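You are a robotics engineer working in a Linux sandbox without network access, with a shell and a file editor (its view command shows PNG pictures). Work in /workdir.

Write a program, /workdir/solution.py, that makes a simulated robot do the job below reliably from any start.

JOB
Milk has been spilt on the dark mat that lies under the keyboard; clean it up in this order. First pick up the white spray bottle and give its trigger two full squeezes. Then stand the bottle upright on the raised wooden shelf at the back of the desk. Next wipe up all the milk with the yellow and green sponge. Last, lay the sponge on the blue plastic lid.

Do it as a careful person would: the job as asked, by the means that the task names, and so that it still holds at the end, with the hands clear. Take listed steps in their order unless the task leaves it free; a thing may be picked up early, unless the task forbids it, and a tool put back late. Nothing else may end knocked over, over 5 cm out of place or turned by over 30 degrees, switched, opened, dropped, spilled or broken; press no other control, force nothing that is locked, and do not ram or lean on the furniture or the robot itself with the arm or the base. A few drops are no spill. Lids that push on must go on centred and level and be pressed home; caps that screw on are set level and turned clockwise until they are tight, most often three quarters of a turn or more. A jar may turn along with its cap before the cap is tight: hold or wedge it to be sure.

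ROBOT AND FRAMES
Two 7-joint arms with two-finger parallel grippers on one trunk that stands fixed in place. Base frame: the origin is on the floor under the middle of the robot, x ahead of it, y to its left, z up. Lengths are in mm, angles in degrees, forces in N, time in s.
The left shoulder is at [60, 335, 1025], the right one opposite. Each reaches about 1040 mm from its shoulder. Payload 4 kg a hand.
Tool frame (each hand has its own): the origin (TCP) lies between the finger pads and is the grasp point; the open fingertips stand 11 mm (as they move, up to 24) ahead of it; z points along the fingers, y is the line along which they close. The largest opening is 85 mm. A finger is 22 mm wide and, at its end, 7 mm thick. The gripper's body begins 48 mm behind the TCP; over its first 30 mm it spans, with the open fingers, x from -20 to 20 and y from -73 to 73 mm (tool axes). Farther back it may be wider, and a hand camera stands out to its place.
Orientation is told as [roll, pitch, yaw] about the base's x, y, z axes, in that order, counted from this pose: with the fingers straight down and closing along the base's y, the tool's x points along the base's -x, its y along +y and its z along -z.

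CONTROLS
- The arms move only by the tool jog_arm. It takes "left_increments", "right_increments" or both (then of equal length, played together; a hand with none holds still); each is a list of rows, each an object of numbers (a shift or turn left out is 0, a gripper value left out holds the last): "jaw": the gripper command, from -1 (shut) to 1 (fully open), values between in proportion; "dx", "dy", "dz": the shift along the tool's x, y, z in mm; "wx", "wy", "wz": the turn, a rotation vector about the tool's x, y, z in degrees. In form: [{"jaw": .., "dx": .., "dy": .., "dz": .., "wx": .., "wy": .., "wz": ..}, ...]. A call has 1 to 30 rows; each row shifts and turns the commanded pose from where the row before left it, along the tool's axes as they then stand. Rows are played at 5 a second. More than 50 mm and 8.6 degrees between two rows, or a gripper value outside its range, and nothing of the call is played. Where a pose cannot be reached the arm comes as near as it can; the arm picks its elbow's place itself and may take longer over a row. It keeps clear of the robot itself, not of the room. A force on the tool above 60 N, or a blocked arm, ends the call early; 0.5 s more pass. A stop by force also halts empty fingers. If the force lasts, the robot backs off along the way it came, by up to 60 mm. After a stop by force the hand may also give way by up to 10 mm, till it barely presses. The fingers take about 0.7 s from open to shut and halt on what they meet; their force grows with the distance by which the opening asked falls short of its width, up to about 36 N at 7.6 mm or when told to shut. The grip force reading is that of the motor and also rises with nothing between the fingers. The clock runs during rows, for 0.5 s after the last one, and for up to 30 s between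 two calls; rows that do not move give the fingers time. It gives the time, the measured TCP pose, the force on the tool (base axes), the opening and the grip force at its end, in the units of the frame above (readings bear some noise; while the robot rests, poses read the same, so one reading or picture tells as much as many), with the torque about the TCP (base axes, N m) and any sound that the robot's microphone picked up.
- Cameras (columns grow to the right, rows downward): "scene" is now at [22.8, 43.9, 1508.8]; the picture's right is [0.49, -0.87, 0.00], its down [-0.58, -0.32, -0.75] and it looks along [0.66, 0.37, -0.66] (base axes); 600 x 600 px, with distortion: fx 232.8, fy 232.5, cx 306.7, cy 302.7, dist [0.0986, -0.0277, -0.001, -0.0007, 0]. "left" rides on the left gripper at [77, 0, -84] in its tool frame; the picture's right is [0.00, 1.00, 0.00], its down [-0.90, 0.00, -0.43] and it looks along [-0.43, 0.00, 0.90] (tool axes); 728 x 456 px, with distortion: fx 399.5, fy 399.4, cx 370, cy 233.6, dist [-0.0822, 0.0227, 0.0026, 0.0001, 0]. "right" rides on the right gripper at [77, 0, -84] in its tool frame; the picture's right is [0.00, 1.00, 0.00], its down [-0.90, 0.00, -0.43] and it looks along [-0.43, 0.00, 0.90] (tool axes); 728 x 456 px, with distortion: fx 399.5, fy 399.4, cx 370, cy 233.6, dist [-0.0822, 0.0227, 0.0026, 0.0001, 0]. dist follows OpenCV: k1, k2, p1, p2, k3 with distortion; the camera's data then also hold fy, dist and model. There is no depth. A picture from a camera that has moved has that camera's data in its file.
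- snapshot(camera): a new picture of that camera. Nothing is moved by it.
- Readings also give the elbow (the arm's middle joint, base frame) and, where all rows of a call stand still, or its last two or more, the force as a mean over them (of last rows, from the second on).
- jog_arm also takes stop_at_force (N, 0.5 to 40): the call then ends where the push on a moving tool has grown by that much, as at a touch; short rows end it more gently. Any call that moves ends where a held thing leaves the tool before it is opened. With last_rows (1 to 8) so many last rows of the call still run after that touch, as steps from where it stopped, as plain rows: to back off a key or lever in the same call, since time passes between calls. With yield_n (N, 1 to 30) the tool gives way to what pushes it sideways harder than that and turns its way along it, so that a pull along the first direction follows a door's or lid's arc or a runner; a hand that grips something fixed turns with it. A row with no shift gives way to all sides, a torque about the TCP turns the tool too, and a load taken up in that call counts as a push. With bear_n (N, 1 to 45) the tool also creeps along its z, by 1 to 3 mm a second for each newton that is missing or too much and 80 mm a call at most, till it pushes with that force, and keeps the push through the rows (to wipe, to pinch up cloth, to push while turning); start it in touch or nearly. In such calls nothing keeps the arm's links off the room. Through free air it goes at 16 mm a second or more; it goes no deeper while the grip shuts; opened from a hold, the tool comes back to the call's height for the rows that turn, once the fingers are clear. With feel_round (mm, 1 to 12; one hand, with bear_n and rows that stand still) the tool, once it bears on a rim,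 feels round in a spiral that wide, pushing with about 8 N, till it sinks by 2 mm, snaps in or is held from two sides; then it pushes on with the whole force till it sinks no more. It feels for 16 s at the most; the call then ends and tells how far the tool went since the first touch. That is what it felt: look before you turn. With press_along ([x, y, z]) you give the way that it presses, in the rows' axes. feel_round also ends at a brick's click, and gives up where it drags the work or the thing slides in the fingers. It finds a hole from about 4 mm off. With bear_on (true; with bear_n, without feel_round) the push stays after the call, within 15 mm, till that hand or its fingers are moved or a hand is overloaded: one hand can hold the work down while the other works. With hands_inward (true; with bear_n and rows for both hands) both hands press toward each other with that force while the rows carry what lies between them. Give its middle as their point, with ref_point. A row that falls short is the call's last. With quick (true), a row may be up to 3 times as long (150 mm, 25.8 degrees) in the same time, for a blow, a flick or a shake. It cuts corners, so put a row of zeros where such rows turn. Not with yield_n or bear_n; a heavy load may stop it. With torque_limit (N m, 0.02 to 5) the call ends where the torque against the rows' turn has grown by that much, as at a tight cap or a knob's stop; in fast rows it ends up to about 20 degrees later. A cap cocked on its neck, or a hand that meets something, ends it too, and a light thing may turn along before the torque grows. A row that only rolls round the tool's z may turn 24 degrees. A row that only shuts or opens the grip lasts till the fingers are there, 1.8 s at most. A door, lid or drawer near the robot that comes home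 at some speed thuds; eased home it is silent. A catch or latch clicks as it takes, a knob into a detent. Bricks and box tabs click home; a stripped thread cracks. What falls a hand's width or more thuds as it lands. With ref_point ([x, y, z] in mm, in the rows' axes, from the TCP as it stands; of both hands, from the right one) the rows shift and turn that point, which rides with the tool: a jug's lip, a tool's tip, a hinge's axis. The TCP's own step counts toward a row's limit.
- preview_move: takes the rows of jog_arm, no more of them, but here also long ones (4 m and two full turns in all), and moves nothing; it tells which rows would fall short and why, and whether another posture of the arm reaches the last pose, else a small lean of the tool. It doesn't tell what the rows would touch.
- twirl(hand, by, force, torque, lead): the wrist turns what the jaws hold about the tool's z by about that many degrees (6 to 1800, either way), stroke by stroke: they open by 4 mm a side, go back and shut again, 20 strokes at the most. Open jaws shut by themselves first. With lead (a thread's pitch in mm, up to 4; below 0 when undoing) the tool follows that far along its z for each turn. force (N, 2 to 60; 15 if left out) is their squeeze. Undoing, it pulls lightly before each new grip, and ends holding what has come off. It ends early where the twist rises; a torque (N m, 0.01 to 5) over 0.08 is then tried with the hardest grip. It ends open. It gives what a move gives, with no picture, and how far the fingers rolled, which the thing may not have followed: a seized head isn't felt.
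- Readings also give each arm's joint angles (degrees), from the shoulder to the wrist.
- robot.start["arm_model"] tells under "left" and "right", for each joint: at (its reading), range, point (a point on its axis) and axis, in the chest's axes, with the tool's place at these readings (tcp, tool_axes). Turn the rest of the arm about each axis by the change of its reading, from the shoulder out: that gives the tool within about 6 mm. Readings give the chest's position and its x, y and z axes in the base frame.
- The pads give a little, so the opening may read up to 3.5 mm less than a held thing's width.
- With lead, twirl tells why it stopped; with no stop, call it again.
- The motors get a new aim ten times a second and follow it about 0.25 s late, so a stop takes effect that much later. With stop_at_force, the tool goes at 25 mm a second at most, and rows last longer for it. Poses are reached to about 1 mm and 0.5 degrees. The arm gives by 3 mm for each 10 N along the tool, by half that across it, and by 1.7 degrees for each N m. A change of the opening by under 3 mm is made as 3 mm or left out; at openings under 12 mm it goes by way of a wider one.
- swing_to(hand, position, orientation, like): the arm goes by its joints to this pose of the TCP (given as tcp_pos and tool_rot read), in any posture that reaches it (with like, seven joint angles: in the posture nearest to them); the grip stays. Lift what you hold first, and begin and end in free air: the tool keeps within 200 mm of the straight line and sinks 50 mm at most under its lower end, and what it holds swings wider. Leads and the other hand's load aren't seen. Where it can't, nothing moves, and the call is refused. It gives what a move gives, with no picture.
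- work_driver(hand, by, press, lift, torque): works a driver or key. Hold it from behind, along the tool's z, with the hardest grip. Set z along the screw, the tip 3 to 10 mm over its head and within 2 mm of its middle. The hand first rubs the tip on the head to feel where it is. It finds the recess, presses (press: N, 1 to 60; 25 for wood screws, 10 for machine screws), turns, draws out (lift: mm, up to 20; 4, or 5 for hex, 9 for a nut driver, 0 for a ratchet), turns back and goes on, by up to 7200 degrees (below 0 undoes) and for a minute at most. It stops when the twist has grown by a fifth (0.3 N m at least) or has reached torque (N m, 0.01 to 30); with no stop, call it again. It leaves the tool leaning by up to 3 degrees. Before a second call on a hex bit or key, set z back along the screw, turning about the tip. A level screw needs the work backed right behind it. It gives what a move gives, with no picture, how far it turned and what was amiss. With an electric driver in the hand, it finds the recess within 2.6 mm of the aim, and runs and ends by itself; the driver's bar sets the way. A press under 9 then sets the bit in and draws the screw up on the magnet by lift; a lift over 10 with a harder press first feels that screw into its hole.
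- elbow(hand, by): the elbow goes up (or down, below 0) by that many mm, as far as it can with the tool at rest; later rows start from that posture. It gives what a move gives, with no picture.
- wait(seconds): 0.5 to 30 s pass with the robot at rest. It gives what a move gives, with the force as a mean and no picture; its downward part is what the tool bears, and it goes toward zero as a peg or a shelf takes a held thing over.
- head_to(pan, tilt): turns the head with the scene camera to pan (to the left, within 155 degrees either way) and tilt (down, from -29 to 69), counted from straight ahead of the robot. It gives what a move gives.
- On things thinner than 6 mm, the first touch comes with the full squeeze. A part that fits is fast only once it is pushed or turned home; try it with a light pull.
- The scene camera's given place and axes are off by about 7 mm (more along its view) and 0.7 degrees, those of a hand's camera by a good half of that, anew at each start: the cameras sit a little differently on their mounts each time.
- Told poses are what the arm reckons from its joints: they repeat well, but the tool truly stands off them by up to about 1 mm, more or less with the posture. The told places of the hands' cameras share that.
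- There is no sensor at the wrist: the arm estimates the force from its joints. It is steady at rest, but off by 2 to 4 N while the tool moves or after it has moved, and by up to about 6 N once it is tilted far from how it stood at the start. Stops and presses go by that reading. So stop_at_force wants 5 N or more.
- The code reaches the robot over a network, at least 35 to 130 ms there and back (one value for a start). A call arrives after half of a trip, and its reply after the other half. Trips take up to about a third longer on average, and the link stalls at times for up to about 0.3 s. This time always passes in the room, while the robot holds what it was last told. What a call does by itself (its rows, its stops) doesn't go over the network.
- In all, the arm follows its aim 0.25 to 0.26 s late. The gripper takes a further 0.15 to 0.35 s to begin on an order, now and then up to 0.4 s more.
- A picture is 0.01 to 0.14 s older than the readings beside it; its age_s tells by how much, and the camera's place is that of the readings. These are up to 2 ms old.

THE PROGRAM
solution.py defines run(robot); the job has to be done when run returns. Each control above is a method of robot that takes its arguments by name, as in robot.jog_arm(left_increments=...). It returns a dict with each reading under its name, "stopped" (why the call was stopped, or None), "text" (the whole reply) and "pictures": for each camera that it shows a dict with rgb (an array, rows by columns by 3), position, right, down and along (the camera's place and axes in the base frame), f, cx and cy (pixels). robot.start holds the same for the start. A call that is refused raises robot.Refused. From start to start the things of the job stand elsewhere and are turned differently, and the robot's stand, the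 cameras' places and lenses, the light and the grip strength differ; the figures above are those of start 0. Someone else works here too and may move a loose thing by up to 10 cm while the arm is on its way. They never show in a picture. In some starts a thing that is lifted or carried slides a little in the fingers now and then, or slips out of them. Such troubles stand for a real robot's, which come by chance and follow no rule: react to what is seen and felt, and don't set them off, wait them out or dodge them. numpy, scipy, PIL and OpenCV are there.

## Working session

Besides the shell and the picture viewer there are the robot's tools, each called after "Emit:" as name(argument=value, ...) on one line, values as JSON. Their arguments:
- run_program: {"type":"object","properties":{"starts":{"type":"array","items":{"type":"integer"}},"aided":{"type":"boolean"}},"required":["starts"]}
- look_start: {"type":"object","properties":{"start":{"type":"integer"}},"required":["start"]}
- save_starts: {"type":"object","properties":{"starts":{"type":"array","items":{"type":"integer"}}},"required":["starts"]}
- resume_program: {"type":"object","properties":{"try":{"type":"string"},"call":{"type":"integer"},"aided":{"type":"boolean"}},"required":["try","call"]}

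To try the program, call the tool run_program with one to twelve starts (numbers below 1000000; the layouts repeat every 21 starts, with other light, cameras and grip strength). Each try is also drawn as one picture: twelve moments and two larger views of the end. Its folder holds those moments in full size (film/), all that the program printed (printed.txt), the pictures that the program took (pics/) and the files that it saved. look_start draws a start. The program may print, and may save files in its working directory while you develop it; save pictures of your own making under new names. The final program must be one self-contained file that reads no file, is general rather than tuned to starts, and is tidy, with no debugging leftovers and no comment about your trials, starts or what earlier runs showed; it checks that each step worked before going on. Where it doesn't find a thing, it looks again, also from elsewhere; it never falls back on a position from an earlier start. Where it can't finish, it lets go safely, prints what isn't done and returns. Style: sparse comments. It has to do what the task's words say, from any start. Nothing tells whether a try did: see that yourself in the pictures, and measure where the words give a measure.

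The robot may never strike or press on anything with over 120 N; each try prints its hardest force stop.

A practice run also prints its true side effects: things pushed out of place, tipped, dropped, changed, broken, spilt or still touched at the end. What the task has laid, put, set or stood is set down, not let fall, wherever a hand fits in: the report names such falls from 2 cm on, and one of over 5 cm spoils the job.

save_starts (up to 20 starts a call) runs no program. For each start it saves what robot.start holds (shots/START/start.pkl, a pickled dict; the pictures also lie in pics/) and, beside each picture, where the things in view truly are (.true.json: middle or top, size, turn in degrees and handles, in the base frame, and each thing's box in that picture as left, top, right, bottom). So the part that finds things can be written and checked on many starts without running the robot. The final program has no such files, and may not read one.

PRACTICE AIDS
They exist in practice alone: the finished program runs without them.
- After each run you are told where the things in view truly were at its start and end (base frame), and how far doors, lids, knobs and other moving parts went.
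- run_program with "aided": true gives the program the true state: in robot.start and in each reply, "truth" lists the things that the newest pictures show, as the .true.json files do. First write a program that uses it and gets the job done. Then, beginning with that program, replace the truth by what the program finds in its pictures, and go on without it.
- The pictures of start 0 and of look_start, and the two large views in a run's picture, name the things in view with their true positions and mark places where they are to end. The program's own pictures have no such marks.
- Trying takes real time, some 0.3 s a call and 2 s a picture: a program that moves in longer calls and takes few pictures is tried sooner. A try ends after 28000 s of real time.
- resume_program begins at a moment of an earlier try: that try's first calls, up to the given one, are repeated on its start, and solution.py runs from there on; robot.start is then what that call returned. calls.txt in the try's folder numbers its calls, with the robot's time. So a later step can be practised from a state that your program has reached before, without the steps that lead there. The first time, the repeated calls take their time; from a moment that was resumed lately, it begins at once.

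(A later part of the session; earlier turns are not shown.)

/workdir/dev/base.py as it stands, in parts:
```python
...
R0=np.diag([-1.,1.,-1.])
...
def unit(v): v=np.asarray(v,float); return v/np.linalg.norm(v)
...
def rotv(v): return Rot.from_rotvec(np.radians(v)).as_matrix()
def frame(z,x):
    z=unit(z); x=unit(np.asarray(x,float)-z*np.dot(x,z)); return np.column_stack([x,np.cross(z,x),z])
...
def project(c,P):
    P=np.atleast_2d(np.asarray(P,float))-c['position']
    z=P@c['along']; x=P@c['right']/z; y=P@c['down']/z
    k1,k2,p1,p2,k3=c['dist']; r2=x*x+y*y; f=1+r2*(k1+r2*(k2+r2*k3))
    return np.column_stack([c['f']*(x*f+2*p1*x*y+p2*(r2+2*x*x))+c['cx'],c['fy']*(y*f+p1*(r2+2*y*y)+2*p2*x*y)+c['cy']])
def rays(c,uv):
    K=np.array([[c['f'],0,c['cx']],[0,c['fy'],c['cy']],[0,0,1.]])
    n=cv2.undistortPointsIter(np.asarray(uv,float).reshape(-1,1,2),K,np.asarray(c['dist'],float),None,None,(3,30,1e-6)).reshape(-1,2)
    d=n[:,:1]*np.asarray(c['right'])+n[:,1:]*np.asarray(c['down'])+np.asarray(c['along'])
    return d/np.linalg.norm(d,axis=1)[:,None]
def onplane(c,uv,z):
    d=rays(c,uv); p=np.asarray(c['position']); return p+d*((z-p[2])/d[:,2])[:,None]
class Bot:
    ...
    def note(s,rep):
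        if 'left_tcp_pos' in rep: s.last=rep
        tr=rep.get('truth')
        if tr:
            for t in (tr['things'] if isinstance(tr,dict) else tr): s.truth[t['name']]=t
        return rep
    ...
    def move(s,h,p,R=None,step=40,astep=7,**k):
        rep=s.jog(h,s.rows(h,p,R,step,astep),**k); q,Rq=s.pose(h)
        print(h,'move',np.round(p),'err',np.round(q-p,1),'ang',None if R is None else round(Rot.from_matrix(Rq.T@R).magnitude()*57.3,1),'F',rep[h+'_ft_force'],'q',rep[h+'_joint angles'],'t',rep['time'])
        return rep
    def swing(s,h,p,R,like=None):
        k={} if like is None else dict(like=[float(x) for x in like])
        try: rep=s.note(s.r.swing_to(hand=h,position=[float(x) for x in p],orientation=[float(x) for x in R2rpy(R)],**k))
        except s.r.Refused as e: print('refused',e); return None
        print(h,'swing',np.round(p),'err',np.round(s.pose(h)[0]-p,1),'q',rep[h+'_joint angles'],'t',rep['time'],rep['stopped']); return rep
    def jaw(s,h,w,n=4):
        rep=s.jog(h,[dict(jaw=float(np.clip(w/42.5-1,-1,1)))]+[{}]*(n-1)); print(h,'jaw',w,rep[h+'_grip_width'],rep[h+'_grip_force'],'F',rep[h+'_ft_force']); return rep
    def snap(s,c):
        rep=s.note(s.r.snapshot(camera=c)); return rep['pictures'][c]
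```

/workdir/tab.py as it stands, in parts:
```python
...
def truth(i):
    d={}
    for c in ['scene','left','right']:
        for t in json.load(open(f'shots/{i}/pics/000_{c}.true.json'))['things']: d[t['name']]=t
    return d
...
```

Emit:
run_program(starts=[12], aided=true)

```text
start 12: the program ran to its end; ended at 31 s after 25 calls; force stops 0; side effects: sponge was laid on the spill, not wiped over it; picture: runs/003_start12/film.png
truly, at the start (base frame, mm): spray bottle middle [516.0, 177.0, 840.0], turned -19.0 degrees; spray bottle trigger middle [481.0, 189.0, 930.0], turned to -0.0 degrees (shut 0.0, open 20.0); sponge middle [634.0, 297.0, 721.0]; box lid middle [474.0, 446.0, 717.0], turned 45.0 degrees
truly, at the end (base frame, mm): spray bottle middle [516.0, 177.0, 840.0], turned -19.0 degrees; spray bottle trigger middle [481.0, 189.0, 930.0], turned to -0.0 degrees (shut 0.0, open 20.0); desk shelf top [848.0, 651.0, 915.0], turned -45.0 degrees; sponge middle [634.0, 297.0, 721.0]; box lid middle [474.0, 446.0, 717.0], turned 45.0 degrees; control key middle [888.0, -58.0, 726.0], slid to -0.0 (shut 0.0, open 4.0); function key middle [890.0, -84.0, 726.0], slid to -0.0 (shut 0.0, open 4.0); shift key middle [907.0, -64.0, 727.0], slid to -0.0 (shut 0.0, open 4.0); caps lock key middle [926.0, -57.0, 728.0], slid to -0.0 (shut 0.0, open 4.0); tab key middle [945.0, -53.0, 729.0], slid to -0.0 (shut 0.0, open 4.0); desk pad middle [938.0, -207.0, 696.0], turned -45.0 degrees
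truly, parts that move: spray bottle trigger turns from 0 (shut) to 20 (open) degrees: -0 at the start, -0 to -0 on the way, -0 at the end; control key slides from 0 (shut) to 4 (open) mm: -0 at the start, -0 to -0 on the way, -0 at the end; function key slides from 0 (shut) to 4 (open) mm: -0 at the start, -0 to -0 on the way, -0 at the end; shift key slides from 0 (shut) to 4 (open) mm: -0 at the start, -0 to -0 on the way, -0 at the end; alt key slides from 0 (shut) to 4 (open) mm: -0 at the start, -0 to -0 on the way, -0 at the end; letter z key slides from 0 (shut) to 4 (open) mm: -0 at the start, -0 to -0 on the way, -0 at the end; caps lock key slides from 0 (shut) to 4 (open) mm: -0 at the start, -0 to -0 on the way, -0 at the end; letter x key slides from 0 (shut) to 4 (open) mm: -0 at the start, -0 to -0 on the way, -0 at the end
5.8, 85.6, 12.3, 102.5, 159.7]
left_elbow: [46.9, 429.8, 1433.1]
right_tcp_pos: [375.1, -28.0, 1231.1]
right_tool_rot: [0.1, 0.0, 0.1]
right_ft_force: [0.5, 0.4, -0.7]
right_ft_torque: [-0.02, 0.1, 0.11]
right_grip_width: 85.1
right_grip_force: 0.1
right_joint angles: [30.9, 22.1, -25.2, 46.3, 9.9, 113.1, 129.5]
right_elbow: [197.1, -255.1, 1416.2]
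right joints allow a turn about the tool's z of: [320.0, -50.0]
chest position: [-0.2, -0.0, 1024.7]
chest axes: [[1.0, 0.0, 0.0], [0.0, 1.0, 0.0], [0.0, 0.0, 1.0]]
head pan, tilt: [29.8, 48.0]
dict_keys(['stopped', 'text', 'time', 'left_tcp_pos', 'left_tool_rot', 'left_ft_force', 'left_ft_torque', 'left_grip_width', 'left_grip_force', 'left_joint angles', 'left_elbow', 'right_tcp_pos', 'right_tool_rot', 'right_ft_force', 'right_ft_torque', 'right_grip_width', 'right_grip_force', 'right_joint angles', 'right_elbow', "right joints allow a turn about the tool's z of", 'chest position', 'chest axes', 'head pan, tilt', 'truth', 'pictures']) []
taken
dict_keys(['stopped', 'text', 'taken', 'truth', 'pictures'])
left move [ 499.  192. 1148.] err [-8.3  6.4  1.3] ang 0.9 F [-0.2, -1.4, 0.5] q [175.4, -35.4, 139.4, 47.0, 15.2, 117.7, 158.0] t 5.3
left move [ 646.  523. 1239.] err [-16.6 -32.9  -8.8] ang 3.9 F [-0.2, -2.1, -1.3] q [161.8, -44.2, 126.7, 10.8, 56.8, 117.8, 175.9] t 8.3
left move [ 669.  376. 1250.] err [-31.6  91.  -16.9] ang 18.3 F [-1.5, -1.2, -0.9] q [168.4, -44.3, 146.7, 7.5, 44.3, 117.9, 173.3] t 9.6
left move [ 423.  484. 1190.] err [ 0.8 -0.4 -0.6] ang 0.2 F [-1.3, -0.6, -0.8] q [127.9, -3.2, 138.4, 81.0, 18.8, 87.3, 160.0] t 12.6
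left move [ 373  395 1193] err [0.1 0.8 0.5] ang 0.4 F [-0.3, -0.1, -0.8] q [88.3, -14.0, 80.8, 79.6, 14.4, 102.3, 175.2] t 15.2
right move [ 450 -150 1100] err [-0.2  0.1 -0.2] ang 0.2 F [-0.1, -0.5, -0.8] q [8.7, 17.5, -22.6, 77.1, 6.5, 86.6, 149.3] t 16.9
every row is in reach
right move [439. -47. 894.] err [ 0.1  0.  -0.3] ang 0.3 F [-2.2, -2.1, 0.6] q [-57.5, 126.1, -76.6, 128.6, -49.0, -5.8, 175.4] t 21.9
every row is in reach
right move [474.  56. 923.] err [ 0.3 -0.3  0.9] ang 0.2 F [-2.9, -2.9, -0.1] q [-33.3, 125.8, -89.9, 122.7, -9.8, -17.2, 133.8] t 23.7
every row is in reach
right move [404.  83. 926.] err [-0.3  0.4 -0.2] ang 0.2 F [-3.0, -1.2, 0.7] q [6.9, 125.8, -76.7, 136.4, 45.9, -99.2, 108.8] t 26.5
every row is in reach
right move [565.  40. 926.] err [-0.8 -0.9  0.6] ang 0.5 F [-2.4, -2.4, -0.2] q [-11.7, 86.3, -47.7, 61.8, 134.8, -77.8, -52.0] t 30.5
```

```bash
cd /workdir; ls runs/003_start12 runs/003_start12/pics; cat runs/003_start12/calls.txt | cut -c1-200 | head -30; head -c 1500 runs/003_start12/printed.txt; cat > dev/mont.py <<'E'
import sys,glob
from PIL import Image
def mont(files,out,cols=2,scale=1):
    ims=[Image.open(f).convert('RGB') for f in files]
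    w=int(max(i.width for i in ims)*scale);h=int(max(i.height for i in ims)*scale)
    W=Image.new('RGB',(w*cols,h*((len(ims)+cols-1)//cols)))
    for k,i in enumerate(ims): W.paste(i.resize((int(i.width*scale),int(i.height*scale)),Image.LANCZOS),((k%cols)*w,(k//cols)*h))
    W.save(out)
if __name__=='__main__': mont(sys.argv[3:],'/workdir/pics/m.png',int(sys.argv[1]),float(sys.argv[2]))
E
python3 dev/mont.py 2 1 $(ls runs/003_start12/pics/*right.png | tail -4)
```

```text
runs/003_start12:
calls.txt
film
film.png
pics
printed.txt
solution.py

runs/003_start12/pics:
000_left.json
000_left.png
000_right.json
000_right.png
000_scene.json
000_scene.png
002_right.json
002_right.png
005_left.json
005_left.png
007_left.json
007_left.png
009_left.json
009_left.png
012_left.json
012_left.png
018_right.json
018_right.png
021_right.json
021_right.png
024_right.json
024_right.png
028_right.json
028_right.png
029_scene.json
029_scene.png
1 1.3 s jog_arm
2 1.4 s snapshot
3 5.3 s jog_arm
4 5.4 s snapshot
5 8.3 s jog_arm
6 8.4 s snapshot
7 9.6 s jog_arm
8 9.6 s snapshot
9 12.6 s jog_arm
10 12.7 s snapshot
11 15.2 s jog_arm
12 16.9 s jog_arm
13 17.0 s preview_move
14 21.9 s jog_arm
15 22.0 s snapshot
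16 22.1 s preview_move
17 23.7 s jog_arm
18 23.8 s snapshot
19 23.9 s preview_move
20 26.5 s jog_arm
21 26.6 s snapshot
22 26.7 s preview_move
23 30.5 s jog_arm
24 30.6 s snapshot
25 30.6 s snapshot
[{'name': 'spray bottle', 'centre': [516.0, 177.0, 840.0], 'size': [111.0, 58.0, 270.0], 'yaw': -19.0, 'tilt': 0, 'foot_top_z': [705.0, 975.0]}, {'name': 'spray bottle trigger', 'centre': [481.0, 189.0, 930.0], 'handles': [[475.0, 191.0, 925.0]], 'moves': 'turns', 'axis': [-0.32, -0.95, 0.0], 'pivot': [485.0, 187.0, 953.0], 'now': -0.0, 'shut_open': [0.0, 20.0]}, {'name': 'sponge', 'centre': [634.0, 297.0, 721.0], 'corners': [[684.0, 317.0, 708.0], [596.0, 335.0, 722.0], [584.0, 276.0, 708.0], [672.0, 259.0, 708.0]], 'top_z': 737.0}, {'name': 'box lid', 'centre': [474.0, 446.0, 717.0], 'size': [400.0, 290.0, 24.0], 'yaw': 45.0, 'tilt': 0, 'foot_top_z': [705.0, 728.0]}]
time: 1.3
left_tcp_pos: [332.1, 318.1, 1193.0]
left_tool_rot: [0.0, 0.0, 0.1]
left_ft_force: [-0.1, -0.1, 0.3]
left_ft_torque: [0.01, -0.01, 0.01]
left_grip_width: 85.1
left_grip_force: 0.1
left_joint angles: [77.8, -14.6, 55.8, 85.6, 12.3, 102.5, 159.7]
left_elbow: [46.9, 429.8, 1433.1]
right_tcp_pos: [375.1, -28.0, 1231.1]
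right_tool_rot: [0.1, 0.0, 0.1]
right_ft_force: [0.5, 0.4, -0.7]
right_ft_torque: [-0.02, 0.1, 0.11]
right_grip_width: 85.1
right_grip_force: 0.1
right_joint angles: [30.9, 22.1, -25.2, 46.3, 9.9, 113.1, 129.5]
right_elbow: [197.1, -255.1, 1416.2]
right joints allow a turn about the tool's z of: [320.0, -50.0]
chest position: [-0.2, -0.0, 1024.7]
chest axes: [[1.0, 0.0, 0.0], [0.0, 1.0, 0.0], [0.0, 0.0, 1.0]]
head pan, tilt: [29.8, 48.0]
dict_keys(['stopped', 'text', 'time', 'left_tcp_pos',
```

View /workdir/pics/m.png

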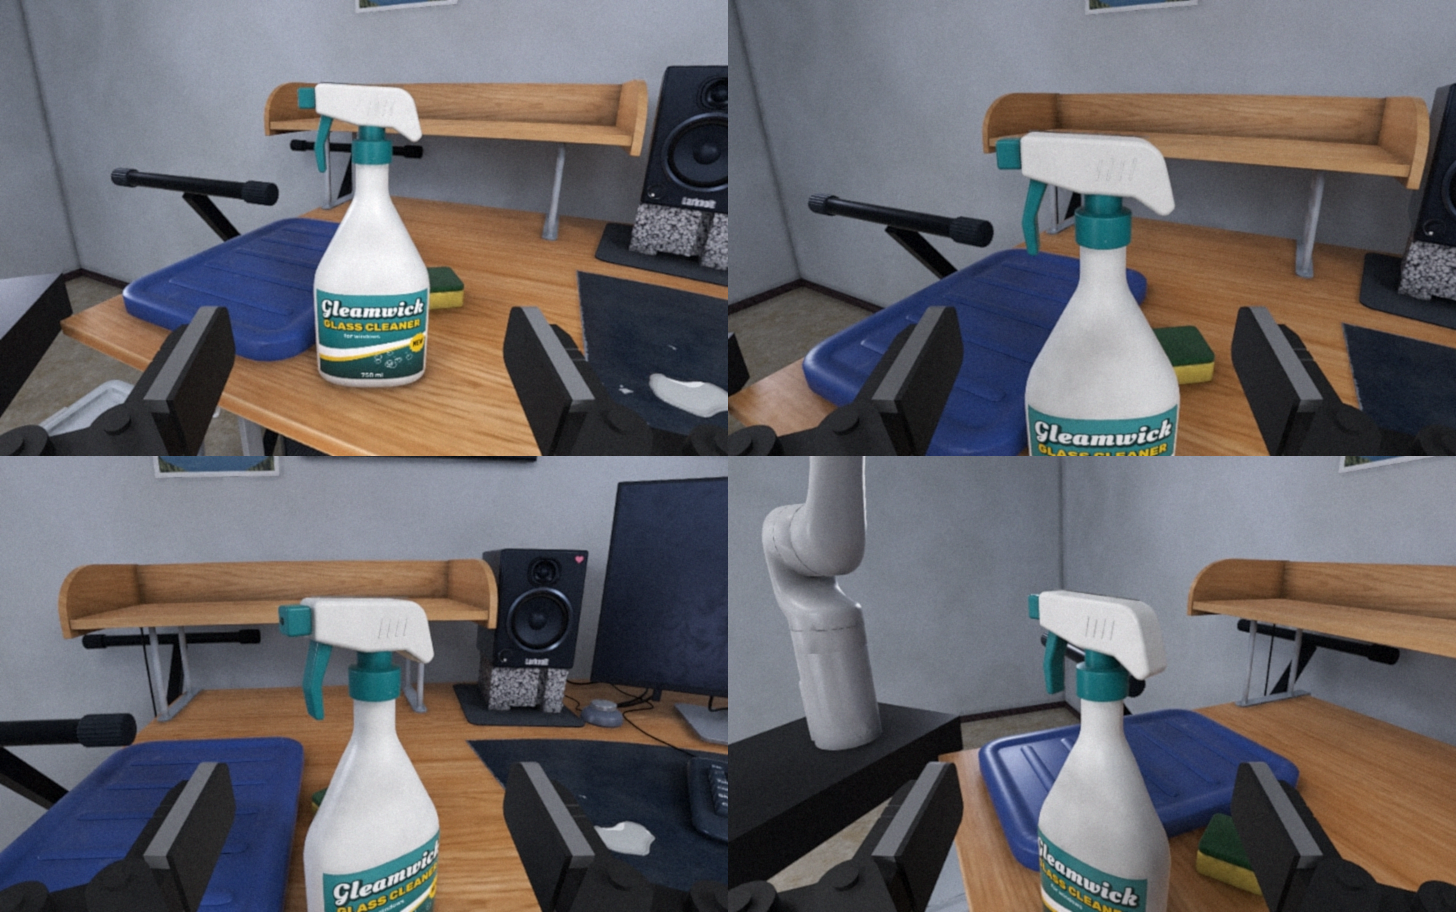

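```bash
cd /workdir; cat > dev/util.py <<'E'
import sys,json,glob; sys.path.insert(0,'/workdir/dev')
from base import *
from PIL import Image
def load(f):
    c=json.load(open(f.replace('.png','.json')))
    for k in ['position','right','down','along','dist']: c[k]=np.array(c[k],float)
    c['rgb']=np.array(Image.open(f).convert('RGB')); return c
def rect(c,o,ex,ey,xr,yr,s):
    xs=np.arange(xr[0],xr[1],1/s); ys=np.arange(yr[1],yr[0],-1/s); X,Y=np.meshgrid(xs,ys)
    P=np.asarray(o)+X.reshape(-1,1)*ex+Y.reshape(-1,1)*ey
    uv=project(c,P).astype(np.float32).reshape(*X.shape,2)
    return cv2.remap(c['rgb'],uv[...,0],uv[...,1],cv2.INTER_CUBIC)
def grid(im,xr,yr,s,st):
    im=im.copy(); ov=im.copy()
    for x in range(int(np.ceil(xr[0]/st))*st,xr[1],st):
        cv2.line(ov,(int((x-xr[0])*s),0),(int((x-xr[0])*s),im.shape[0]),(255,0,0),1)
    for y in range(int(np.ceil(yr[0]/st))*st,yr[1],st):
        cv2.line(ov,(0,int((yr[1]-y)*s)),(im.shape[1],int((yr[1]-y)*s)),(255,0,0),1)
    im=cv2.addWeighted(im,.7,ov,.3,0)
    for x in range(int(np.ceil(xr[0]/st/2))*st*2,xr[1],st*2): cv2.putText(im,str(x),(int((x-xr[0])*s),12),0,.4,(255,255,0),1)
    for y in range(int(np.ceil(yr[0]/st/2))*st*2,yr[1],st*2): cv2.putText(im,str(y),(0,int((yr[1]-y)*s)),0,.4,(255,255,0),1)
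    return im
def tri(obs):
    A=np.zeros((3,3));b=np.zeros(3)
    for c,uv in obs:
        d=rays(c,[uv])[0]; M=np.eye(3)-np.outer(d,d); A+=M; b+=M@c['position']
    P=np.linalg.solve(A,b); return P,[np.round(project(c,P)[0]-uv,1) for c,uv in obs]
E
python3 -c "
import sys; sys.path.insert(0,'dev')
from util import *
a=np.radians(-19); ex=np.array([np.cos(a),np.sin(a),0]); o=np.array([516,177,705.])
c=load('runs/003_start12/pics/021_right.png'); A=grid(rect(c,o,ex,Z,(-70,70),(150,290),6),(-70,70),(150,290),6,10)
c=load('runs/003_start12/pics/018_right.png'); B=grid(rect(c,o,ex,Z,(-70,70),(-20,290),840/310),(-70,70),(-20,290),840/310,10)
Image.fromarray(np.hstack([A[:840],B[:840]])).save('pics/m.png')
"; python3 dev/mont.py 2 1 $(ls runs/003_start12/pics/*left.png | tail -4); mv pics/m.png pics/m0.png; python3 -c "
import sys; sys.path.insert(0,'dev')
from util import *
a=np.radians(-19); ex=np.array([np.cos(a),np.sin(a),0]); o=np.array([516,177,705.])
c=load('runs/003_start12/pics/021_right.png'); A=grid(rect(c,o,ex,Z,(-70,70),(150,290),6),(-70,70),(150,290),6,10)
c=load('runs/003_start12/pics/018_right.png'); B=grid(rect(c,o,ex,Z,(-70,70),(-20,290),840/310),(-70,70),(-20,290),840/310,10)
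Image.fromarray(np.hstack([A[:840],B[:840]])).save('pics/m.png')
"
```

```text
(no output)
```

View /workdir/pics/m.png

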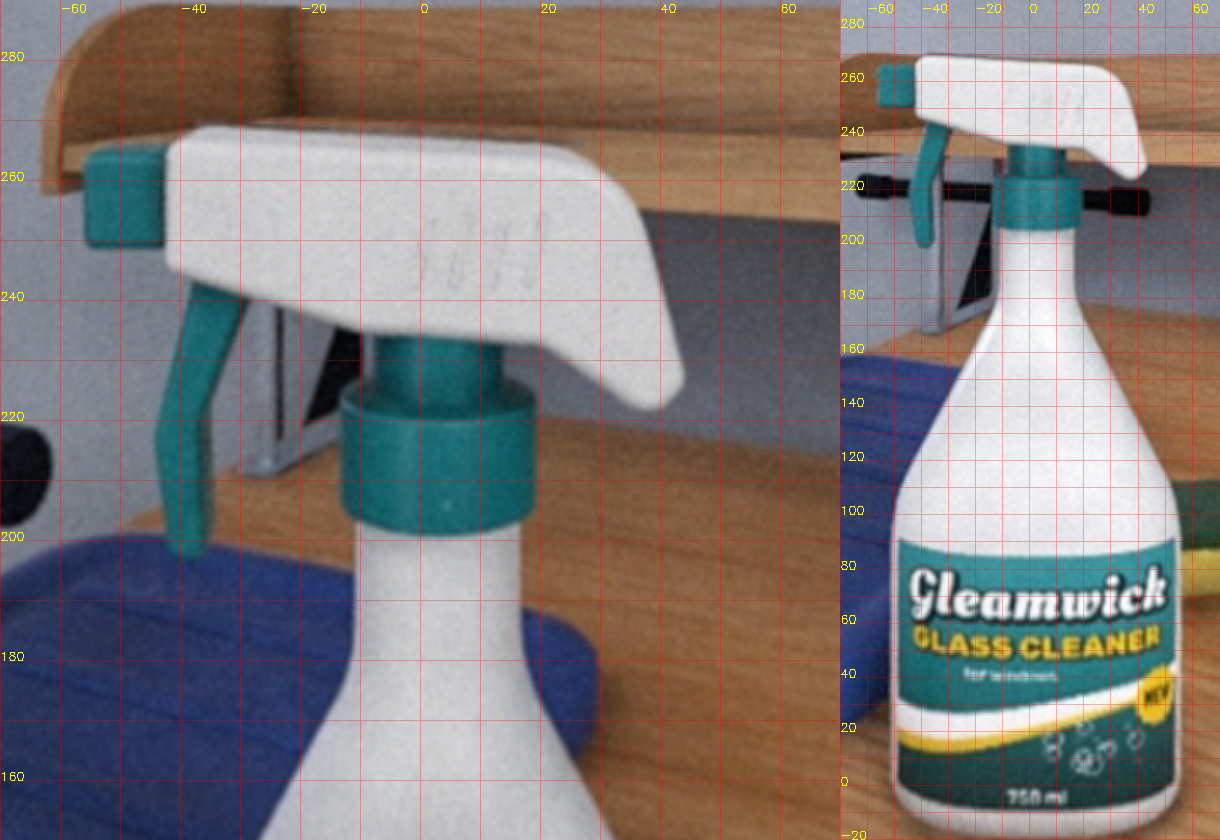

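View /workdir/pics/m0.png

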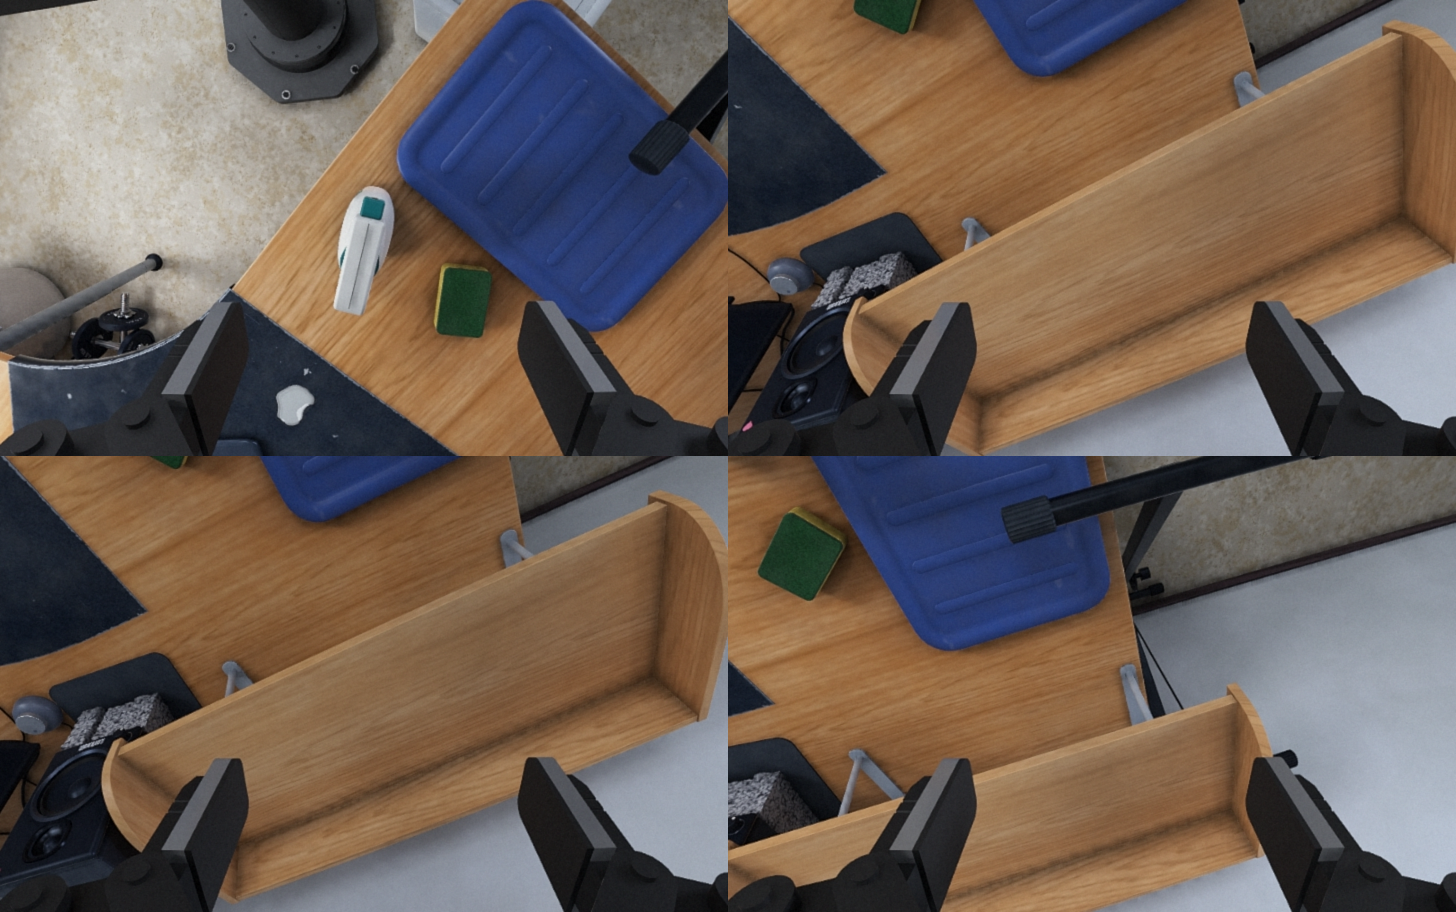

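```bash
cd /workdir; cat > dev/kin.py <<'E'
class Arm:
    def __init__(s,start,h):
        m=start['arm_model'][h]; s.at=np.array(m['at']); s.lim=np.array(m['range'])
        s.pt=np.array(m['point'])+start['chest position']; s.ax=np.array([unit(a) for a in m['axis']])
        s.tcp=np.array(m['tcp'])+start['chest position']; s.R=np.array(m['tool_axes']).T
    def fk(s,q):
        R=np.eye(3); t=np.zeros(3); P=[];A=[]
        for i in range(7):
            P.append(R@s.pt[i]+t); A.append(R@s.ax[i])
            Ri=cv2.Rodrigues(s.ax[i]*np.radians(q[i]-s.at[i]))[0]
            t=t+R@(s.pt[i]-Ri@s.pt[i]); R=R@Ri
        return R@s.tcp+t,R@s.R,np.array(P),np.array(A)
    def ik(s,q,p,R,n=30):
        q=np.array(q,float)
        for i in range(n):
            t,Rt,P,A=s.fk(q); e=np.r_[(p-t)/300,cv2.Rodrigues(R@Rt.T)[0].ravel()]
            if np.abs(e).max()<5e-4: return q,True
            J=np.vstack([np.cross(A,t-P).T/300,A.T])
            for k in range(2):
                dq=np.degrees(J.T@np.linalg.solve(J@J.T+1e-3*np.eye(6),e))
                bad=((q>=s.lim[:,1])&(dq>0))|((q<=s.lim[:,0])&(dq<0))
                if not bad.any(): break
                J[:,bad]=0
            dq*=min(1,20/np.abs(dq).max()); q=np.clip(q+dq,s.lim[:,0],s.lim[:,1])
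        return q,False
E
cat > dev/t1.py <<'E'
from util import *
exec(open('/workdir/dev/kin.py').read())
s=pickle.load(open('/workdir/shots/12/start.pkl','rb'))
for h in ['left','right']:
    a=Arm(s,h); p,R,P,A=a.fk(np.zeros(7)); print(h,p.round(1),'\n',R.round(2),'\n',P.round(1),'\n',A.round(2))
a=Arm(s,'right')
Q=[[30.9, 22.1, -25.2, 46.3, 9.9, 113.1, 129.5],[8.7, 17.5, -22.6, 77.1, 6.5, 86.6, 149.3],[-57.5, 126.1, -76.6, 128.6, -49.0, -5.8, 175.4],[-33.3, 125.8, -89.9, 122.7, -9.8, -17.2, 133.8],[6.9, 125.8, -76.7, 136.4, 45.9, -99.2, 108.8],[-11.7, 86.3, -47.7, 61.8, 134.8, -77.8, -52.0]]
def sim(a,Q):
  for q0,q1 in zip(Q,Q[1:]):
    p0,Ra,_,_=a.fk(q0);p1,Rb,_,_=a.fk(q1); w=Rot.from_matrix(Ra.T@Rb).as_rotvec(degrees=True); q=np.array(q0)
    for t in np.linspace(0,1,30): q,ok=a.ik(q,p0+(p1-p0)*t,Ra@rotv(w*t))
    print(p1.round(1),q.round(1),q1,ok)
sim(a,Q)
sim(Arm(s,'left'),[[77.8, -14.6, 55.8, 85.6, 12.3, 102.5, 159.7],[175.4, -35.4, 139.4, 47.0, 15.2, 117.7, 158.0],[161.8, -44.2, 126.7, 10.8, 56.8, 117.8, 175.9],[168.4, -44.3, 146.7, 7.5, 44.3, 117.9, 173.3],[127.9, -3.2, 138.4, 81.0, 18.8, 87.3, 160.0],[88.3, -14.0, 80.8, 79.6, 14.4, 102.3, 175.2]])
D='/workdir/runs/003_start12/pics/'
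c={k:load(glob.glob(D+f'{k:03d}_*.png')[0]) for k in [5,7,9,12,18,21,24,28]}
L=np.array([474,446,0.]);U=unit([1,1,0]);V=unit([-1,1,0])
def dk(P): P=np.asarray(P)-L; return np.round([P@U,P@V,P[2]])
def T(n,o): P,e=tri([(c[k],uv) for k,uv in o]); print(n,dk(P),e)
T('boom tip',[(5,(645,165)),(12,(1006-728,527-456)),(18,(272,194)),(21,(985-728,234)),(24,(132,730-456))])
T('boom other end',[(18,(114,176)),(21,(810-728,203))])
T('shelf left cheek front low',[(7,(1385-728,25)),(9,(650,495-456)),(12,(1229-728,687-456))])
T('shelf back-left floor corner',[(7,(1403-728,218)),(9,(654,680-456)),(12,(1235-728,811-456))])
T('shelf back-left top',[(9,(700,718-456)),(12,(1258-728,855-456)),(24,(137,565-456))])
T('shelf right front',[(7,(863-728,298)),(9,(122,740-456))])
T('speaker top left front',[(18,(668,66)),(24,(498,551-456))])
T('mat corner',[(7,(886-728,174)),(9,(146,611-456)),(18,(577,270)),(24,(467,740-456))])
for n,k,uv,z in [('mat front corner',5,(232,285),705),('milk',5,(295,405),705),('desk left edge',12,(1139-728,640-456),705),('desk front',5,(400,88),705),('mon left',24,(618,484-456),1100)]: print(n,dk(onplane(c[k],[uv],z)[0]))
E
cd dev; python3 t1.py
```

```text
left [  59.9  328.7 2069.4] 
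 [[-1.  0.  0.]
 [-0. -1.  0.]
 [ 0.  0.  1.]] 
 [[  59.8  330.   896.3]
 [  59.8  335.4 1024.7]
 [  59.8  341.8 1235.1]
 [  59.7  335.4 1445.4]
 [  59.7  329.  1653.9]
 [  59.8  328.8 1759.9]
 [  59.8  328.7 1927.3]] 
 [[ 0.  0. -1.]
 [-0.  1.  0.]
 [ 0.  0.  1.]
 [-0.  1. -0.]
 [ 0.  0.  1.]
 [-0.  1. -0.]
 [ 0.  0.  1.]]
right [  59.8 -328.6 2069.3] 
 [[-1. -0. -0.]
 [ 0. -1.  0.]
 [-0.  0.  1.]] 
 [[  59.8 -330.   896.3]
 [  59.8 -335.3 1024.7]
 [  59.8 -341.7 1235.1]
 [  59.7 -335.3 1445.4]
 [  59.7 -329.  1653.9]
 [  59.7 -328.8 1759.8]
 [  59.7 -328.6 1927.3]] 
 [[ 0.  0.  1.]
 [ 0.  1.  0.]
 [ 0.  0. -1.]
 [ 0.  1. -0.]
 [ 0.  0. -1.]
 [ 0.  1. -0.]
 [ 0. -0. -1.]]
[ 449.9 -149.9 1099.9] [  9.2  17.4 -21.8  77.1   6.2  86.6 149.5] [8.7, 17.5, -22.6, 77.1, 6.5, 86.6, 149.3] True
[438.7 -47.3 894.1] [-57.5 126.  -76.5 128.6 -48.6  -5.7 175. ] [-57.5, 126.1, -76.6, 128.6, -49.0, -5.8, 175.4] True
[473.5  56.6 924.1] [-33.3 125.9 -90.  122.7 -10.4 -17.2 134.4] [-33.3, 125.8, -89.9, 122.7, -9.8, -17.2, 133.8] True
[404.   83.5 925.8] [  6.8 126.  -76.8 136.4  45.9 -99.  109. ] [6.9, 125.8, -76.7, 136.4, 45.9, -99.2, 108.8] True
[564.4  38.5 926.4] [ -14.1  117.8 -118.2   61.6   32.6   71.4   84.2] [-11.7, 86.3, -47.7, 61.8, 134.8, -77.8, -52.0] True
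[ 490.7  198.5 1148.4] [175.  -35.  139.3  47.9  15.  117.  158. ] [175.4, -35.4, 139.4, 47.0, 15.2, 117.7, 158.0] False
[ 629.7  489.6 1230.3] [161.  -43.6 127.4  12.7  55.1 117.  175. ] [161.8, -44.2, 126.7, 10.8, 56.8, 117.8, 175.9] False
[ 636.8  467.1 1233.2] [169.2 -43.4 162.3   8.3  29.7 117.  174.2] [168.4, -44.3, 146.7, 7.5, 44.3, 117.9, 173.3] False
[ 423.7  483.1 1188.8] [133.5  -3.1 144.5  80.9  18.4  87.1 160.5] [127.9, -3.2, 138.4, 81.0, 18.8, 87.3, 160.0] True
[ 373.1  395.7 1193.5] [ 88.4 -14.2  80.7  79.6  14.6 102.3 175. ] [88.3, -14.0, 80.8, 79.6, 14.4, 102.3, 175.2] True
boom tip [ 23.  36. 821.] [array([-1.2,  1.1]), array([-0.7,  0.6]), array([0.8, 1.1]), array([0.6, 0.1]), array([-4.4, -1.4])]
boom other end [ -2. 407. 831.] [array([-0. , -0.1]), array([0.1, 0. ])]
shelf left cheek front low [281. 250. 886.] [array([0.6, 0.4]), array([ 1. , -0.1]), array([-1.1, -0.6])]
shelf back-left floor corner [561. 253. 914.] [array([2.3, 1.5]), array([ 0.4, -0.7]), array([-1.7, -1.1])]
shelf back-left top [ 560.  251. 1003.] [array([-1.6,  0.9]), array([-1.1,  1. ]), array([-2.2,  0.2])]
shelf right front [ 279. -458.  895.] [array([0. , 0.4]), array([-0. , -0.4])]
speaker top left front [ 364. -512. 1022.] [array([-0.8,  1.9]), array([ 0.4, -1.6])]
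mat corner [ 204. -415.  706.] [array([-0.6, -0.6]), array([-0.4,  0.8]), array([0.9, 0.4]), array([-1.6, -0. ])]
mat front corner [-250. -416.  705.]
milk [ -63. -508.  705.]
desk left edge [298. 177. 705.]
desk front [-240.  -54.  705.]
mon left [ 130. -576. 1100.]
```

```bash
cd /workdir; cat >> dev/kin.py <<'E'
    def postures(s,p,R,n=36):
        if not hasattr(s,'S'):
            t,Rz,P,A=s.fk(np.zeros(7)); s.S=P[1]; s.a=P[3,2]-P[1,2]; s.b=P[5,2]-P[3,2]; s.c=t[2]-P[5,2]; s.sg=np.round(A[:,2]+A[:,1]); s.Rz=Rz
        W=p-s.c*R[:,2]-s.S; d=np.linalg.norm(W)
        if d>s.a+s.b-3 or d<s.a-s.b+5: return np.zeros((0,7))
        w=W/d; l=(s.a**2-s.b**2+d*d)/(2*d); r=np.sqrt(s.a**2-l*l); up=unit(Z-w*w[2]); sd=np.cross(w,up); out=[]
        E=lambda k,a: Rot.from_euler(k,a).as_matrix()
        for ps in np.radians(np.arange(n)*360/n):
            e=w*l+r*(up*np.cos(ps)+sd*np.sin(ps))
            for s2 in (1,-1):
                q1=np.arctan2(s2*e[1],s2*e[0]); q2=s2*np.arccos(e[2]/s.a); M=E('ZY',[q1,q2]); f=M.T@(W-e)/s.b
                q3=np.arctan2(f[1],f[0]); q4=np.arccos(np.clip(f[2],-1,1)); N=(M@E('ZY',[q3,q4])).T@R@s.Rz.T
                for s6 in (1,-1):
                    q=np.degrees([q1,q2,q3,q4,np.arctan2(s6*N[1,2],s6*N[0,2]),s6*np.arccos(np.clip(N[2,2],-1,1)),np.arctan2(s6*N[2,1],-s6*N[2,0])])*s.sg
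                    if (q>s.lim[:,0]+2).all() and (q<s.lim[:,1]-2).all(): out.append(q)
        return np.array(out).reshape(-1,7)
    def best(s,p,R,q0):
        Q=s.postures(p,R)
        if not len(Q): return None
        m=np.minimum(Q-s.lim[:,0],s.lim[:,1]-Q).min(1)
        return Q[np.argmin(-3*np.minimum(m,30)+np.abs(Q[:,1])+0.1*np.abs(Q-q0).sum(1))]
def aim(az,pitch,flip=False):
    a,t=np.radians([az,pitch]); d=np.array([np.cos(a),np.sin(a),0]); z=d*np.cos(t)-Z*np.sin(t); x=d*np.sin(t)+Z*np.cos(t)
    return frame(z,-x if flip else x)
E
cat > dev/e2.py <<'E'
def run(robot):
    b=Bot(robot); A={h:Arm(robot.start,h) for h in ('left','right')}
    def go(h,p,R):
        q=A[h].best(p,R,b.last[h+'_joint angles']); print('like',q.round()); return b.swing(h,p,R,q)
    B=b.truth['spray bottle']; c=np.array(B['centre']); yaw=B['yaw']; a=np.radians(yaw); ex=np.array([np.cos(a),np.sin(a),0]); ey=np.cross(Z,ex)
    c[2]=705; c+=3*ex
    b.move('left',[373,450,1193],R0)
    R=aim(yaw+90,18); p=c-15.5*ex+203*Z
    go('right',p-90*R[:,2]+150*Z,R); b.move('right',p-90*R[:,2],R); b.snap('right')
    b.move('right',p,R,15); b.snap('right')
    for w in [70,66,63,60,57,54,51,48,45,42,39,30,0,70]:
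        b.jaw('right',w,5); 
        if w in (60,51,45,0): b.snap('right')
        print('   ',b.truth['spray bottle trigger']['now'],b.truth['spray bottle']['centre'],b.truth['spray bottle']['tilt'],b.last['text'].split('head pan')[1][20:])
    b.jaw('right',0,6); print(b.note(robot.wait(seconds=1))['right_ft_force'])
    b.move('right',p+15*Z,R,5); print(b.note(robot.wait(seconds=1))['right_ft_force'],b.last['right_ft_torque']); b.snap('right'); print(b.truth['spray bottle'])
    b.move('right',p+6*Z,R,5)
    for w in [45,48,51,54,57,60,63]:
        b.jaw('right',w,5); print('   ',b.truth['spray bottle trigger']['now'],b.truth['spray bottle']['centre'],b.truth['spray bottle']['tilt'])
    b.move('right',p,R,5);b.jaw('right',85,5); b.snap('right')
    b.move('right',p-90*R[:,2],R)
E
cat dev/base.py dev/kin.py dev/e2.py > solution.py
```

```text
(no output)
```

Emit:
run_program(starts=[12], aided=true)

```text
start 12: the program ran to its end; ended at 72 s after 41 calls; force stops 0; side effects: sponge was laid on the spill, not wiped over it; picture: runs/004_start12/film.png
truly, at the start (base frame, mm): spray bottle middle [516.0, 177.0, 840.0], turned -19.0 degrees; spray bottle trigger middle [481.0, 189.0, 930.0], turned to -0.0 degrees (shut 0.0, open 20.0); sponge middle [634.0, 297.0, 721.0]; box lid middle [474.0, 446.0, 717.0], turned 45.0 degrees
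truly, at the end (base frame, mm): spray bottle middle [511.0, 181.0, 840.0], turned -15.0 degrees; spray bottle trigger middle [476.0, 191.0, 930.0], turned to -0.0 degrees (shut 0.0, open 20.0); desk shelf top [848.0, 651.0, 915.0], turned -45.0 degrees; sponge middle [634.0, 297.0, 721.0]; box lid middle [474.0, 446.0, 717.0], turned 45.0 degrees
truly, parts that move: spray bottle trigger turns from 0 (shut) to 20 (open) degrees: -0 at the start, -0 to 20 on the way, -0 at the end
-0.9, -2.1, 1.4]
    -0.0 [516.0, 177.0, 840.0] 0 
right jaw 60 58.8 8.7 F [-0.5, -2.8, 2.0]
    6.2 [514.0, 178.0, 840.0] 0 
right jaw 57 60.8 5.4 F [-2.9, -1.3, 1.5]
    2.0 [513.0, 179.0, 840.0] 0 
heard: click, click
STOP stopped in row 5 (right hand): the held thing left the tool; the commanded pose is now the measured one
right jaw 54 57.1 8.1 F [-2.8, -0.6, 2.2]
    8.3 [511.0, 179.0, 841.0] 2 
heard: click
stopped in row 5 (right hand): the held thing left the tool; the commanded pose is now the measured one
right jaw 51 50.1 27.1 F [-1.3, -2.2, -1.5]
    18.9 [508.0, 180.0, 841.0] 2 
heard: click
right jaw 48 49.3 18.1 F [-0.8, -0.9, -0.5]
    20.0 [506.0, 181.0, 841.0] 3 
right jaw 45 49.3 17.9 F [-0.9, -0.9, 0.2]
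    20.0 [506.0, 181.0, 841.0] 3 
right jaw 42 49.3 32.8 F [-0.7, -1.0, -2.2]
    20.0 [506.0, 181.0, 842.0] 3 
right jaw 39 49.3 32.9 F [-0.6, -1.0, -2.8]
    20.0 [506.0, 181.0, 842.0] 3 
right jaw 30 49.3 32.7 F [-0.8, -1.0, -2.8]
    20.0 [506.0, 181.0, 842.0] 3 
right jaw 0 49.3 32.8 F [-0.8, -1.0, -2.7]
    20.0 [506.0, 181.0, 842.0] 3 
right jaw 70 70.8 1.1 F [-2.7, -1.0, 1.7]
    -0.0 [506.0, 178.0, 841.0] 2 
right jaw 0 48.4 32.9 F [-3.0, -0.7, 2.1]
[-2.8, -0.7, 1.6]
right move [504. 181. 923.] err [-0.9 -0.5  1.5] ang 0.2 F [-3.6, -2.0, -6.9] q [37.1, 46.6, 5.1, 112.6, -135.3, 58.5, 161.8] t 48.3
[-3.6, -2.0, -6.9] [0.11, -0.14, -0.38]
{'name': 'spray bottle', 'centre': [501.0, 181.0, 859.0], 'size': [111.0, 58.0, 270.0], 'yaw': -13.0, 'tilt': 5, 'foot_top_z': [719.0, 998.0]}
right move [504. 181. 914.] err [-0.3  0.3 -0.1] ang 0.3 F [-2.7, -0.5, -5.4] q [37.2, 48.1, 5.3, 112.3, -135.9, 59.5, 162.7] t 51.2
right jaw 45 48.4 19.9 F [-3.5, -0.3, -5.5]
    20.0 [502.0, 182.0, 848.0] 5
right jaw 48 49.3 33.4 F [-2.3, -0.8, 0.1]
    20.0 [500.0, 185.0, 845.0] 7
right jaw 51 52.1 12.1 F [-2.3, -0.4, -0.7]
    18.4 [504.0, 183.0, 843.0] 5
right jaw 54 53.5 10.6 F [-3.0, -1.2, 1.6]
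    15.0 [506.0, 183.0, 843.0] 4
right jaw 57 57.7 10.7 F [-1.6, -1.4, 1.7]
    10.0 [511.0, 181.0, 841.0] 2
right jaw 60 59.1 9.9 F [-1.9, -2.3, 2.1]
    6.5 [513.0, 181.0, 841.0] 1
right jaw 63 63.3 0.9 F [-4.2, -0.8, 3.1]
    -0.0 [514.0, 180.0, 841.0] 1
right move [504. 181. 908.] err [-0.5 -0.6 -0.2] ang 0.3 F [-4.4, 0.2, 3.0] q [37.3, 49.0, 5.6, 112.3, -136.1, 60.4, 163.0] t 67.4
right jaw 85 85.1 0.0 F [-3.0, -0.6, 2.2]
right move [476. 100. 936.] err [-0.7 -0.  -0.3] ang 0.2 F [-3.2, -1.2, 2.8] q [30.8, 42.1, 7.4, 125.1, -130.2, 66.8, 166.3] t 71.6
```

```bash
cd /workdir; head -c 1800 runs/004_start12/printed.txt; ls runs/004_start12/pics/*right.png; python3 dev/mont.py 2 0.9 $(ls runs/004_start12/pics/*right.png | sed -n '2,4p;6p')
```

```text
left move [ 373  450 1193] err [ 0.6  0.9 -0.2] ang 0.3 F [-0.1, -1.6, -0.9] q [93.1, -25.8, 76.8, 77.2, 26.0, 107.3, 170.5] t 1.4
like [  26.   21.   -0.  118. -114.   47.  141.]
right swing [ 476.  100. 1086.] err [ 0.2 -0.2 -0.1] q [25.5, 20.7, 0.4, 118.5, -113.8, 48.3, 141.2] t 8.3 None
right move [476. 100. 936.] err [-0.4  0.3  0.4] ang 0.3 F [-1.6, -0.5, 0.6] q [27.4, 42.0, 3.0, 124.6, -129.7, 64.5, 167.5] t 9.7
right move [504. 181. 908.] err [-0.5  0.3 -0.8] ang 0.1 F [-2.2, -1.5, 1.9] q [36.9, 48.9, 4.6, 112.5, -136.9, 59.8, 164.0] t 11.8
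right jaw 70 70.3 0.1 F [-1.9, -1.7, 1.3]
    -0.0 [516.0, 177.0, 840.0] 0 
right jaw 66 66.4 0.0 F [-1.9, -1.8, 1.4]
    -0.0 [516.0, 177.0, 840.0] 0 
right jaw 63 63.3 0.7 F [-0.9, -2.1, 1.4]
    -0.0 [516.0, 177.0, 840.0] 0 
right jaw 60 58.8 8.7 F [-0.5, -2.8, 2.0]
    6.2 [514.0, 178.0, 840.0] 0 
right jaw 57 60.8 5.4 F [-2.9, -1.3, 1.5]
    2.0 [513.0, 179.0, 840.0] 0 
heard: click, click
STOP stopped in row 5 (right hand): the held thing left the tool; the commanded pose is now the measured one
right jaw 54 57.1 8.1 F [-2.8, -0.6, 2.2]
    8.3 [511.0, 179.0, 841.0] 2 
heard: click
stopped in row 5 (right hand): the held thing left the tool; the commanded pose is now the measured one
right jaw 51 50.1 27.1 F [-1.3, -2.2, -1.5]
    18.9 [508.0, 180.0, 841.0] 2 
heard: click
right jaw 48 49.3 18.1 F [-0.8, -0.9, -0.5]
    20.0 [506.0, 181.0, 841.0] 3 
right jaw 45 49.3 17.9 F [-0.9, -0.9, 0.2]
    20.0 [506.0, 181.0, 841.0] 3 
right jaw 42 49.3 32.8 F [-0.7, -1.0, -2.2]
    20.0 [506.0, 181.0, 842.0] 3 
right jaw 39 49.3 32.9 F [-0.6, -1.0, -2.8]
    20.0 [506.0, 181.0, 842.0] 3 
right jaw 30 49.3 32.7 F [-0.8, -1.0, -2.8]
    20.0 [506.0, 181.0, 842.0] 3 
right jaw 0 49.3 32.8 F [-0.8, -1.0, -2.7]
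    20.0 [506.0, 181.0,runs/004_start12/pics/000_right.png
runs/004_start12/pics/005_right.png
runs/004_start12/pics/007_right.png
runs/004_start12/pics/014_right.png
runs/004_start12/pics/019_right.png
runs/004_start12/pics/023_right.png
runs/004_start12/pics/029_right.png
runs/004_start12/pics/037_right.png
runs/004_start12/pics/051_right.png
```

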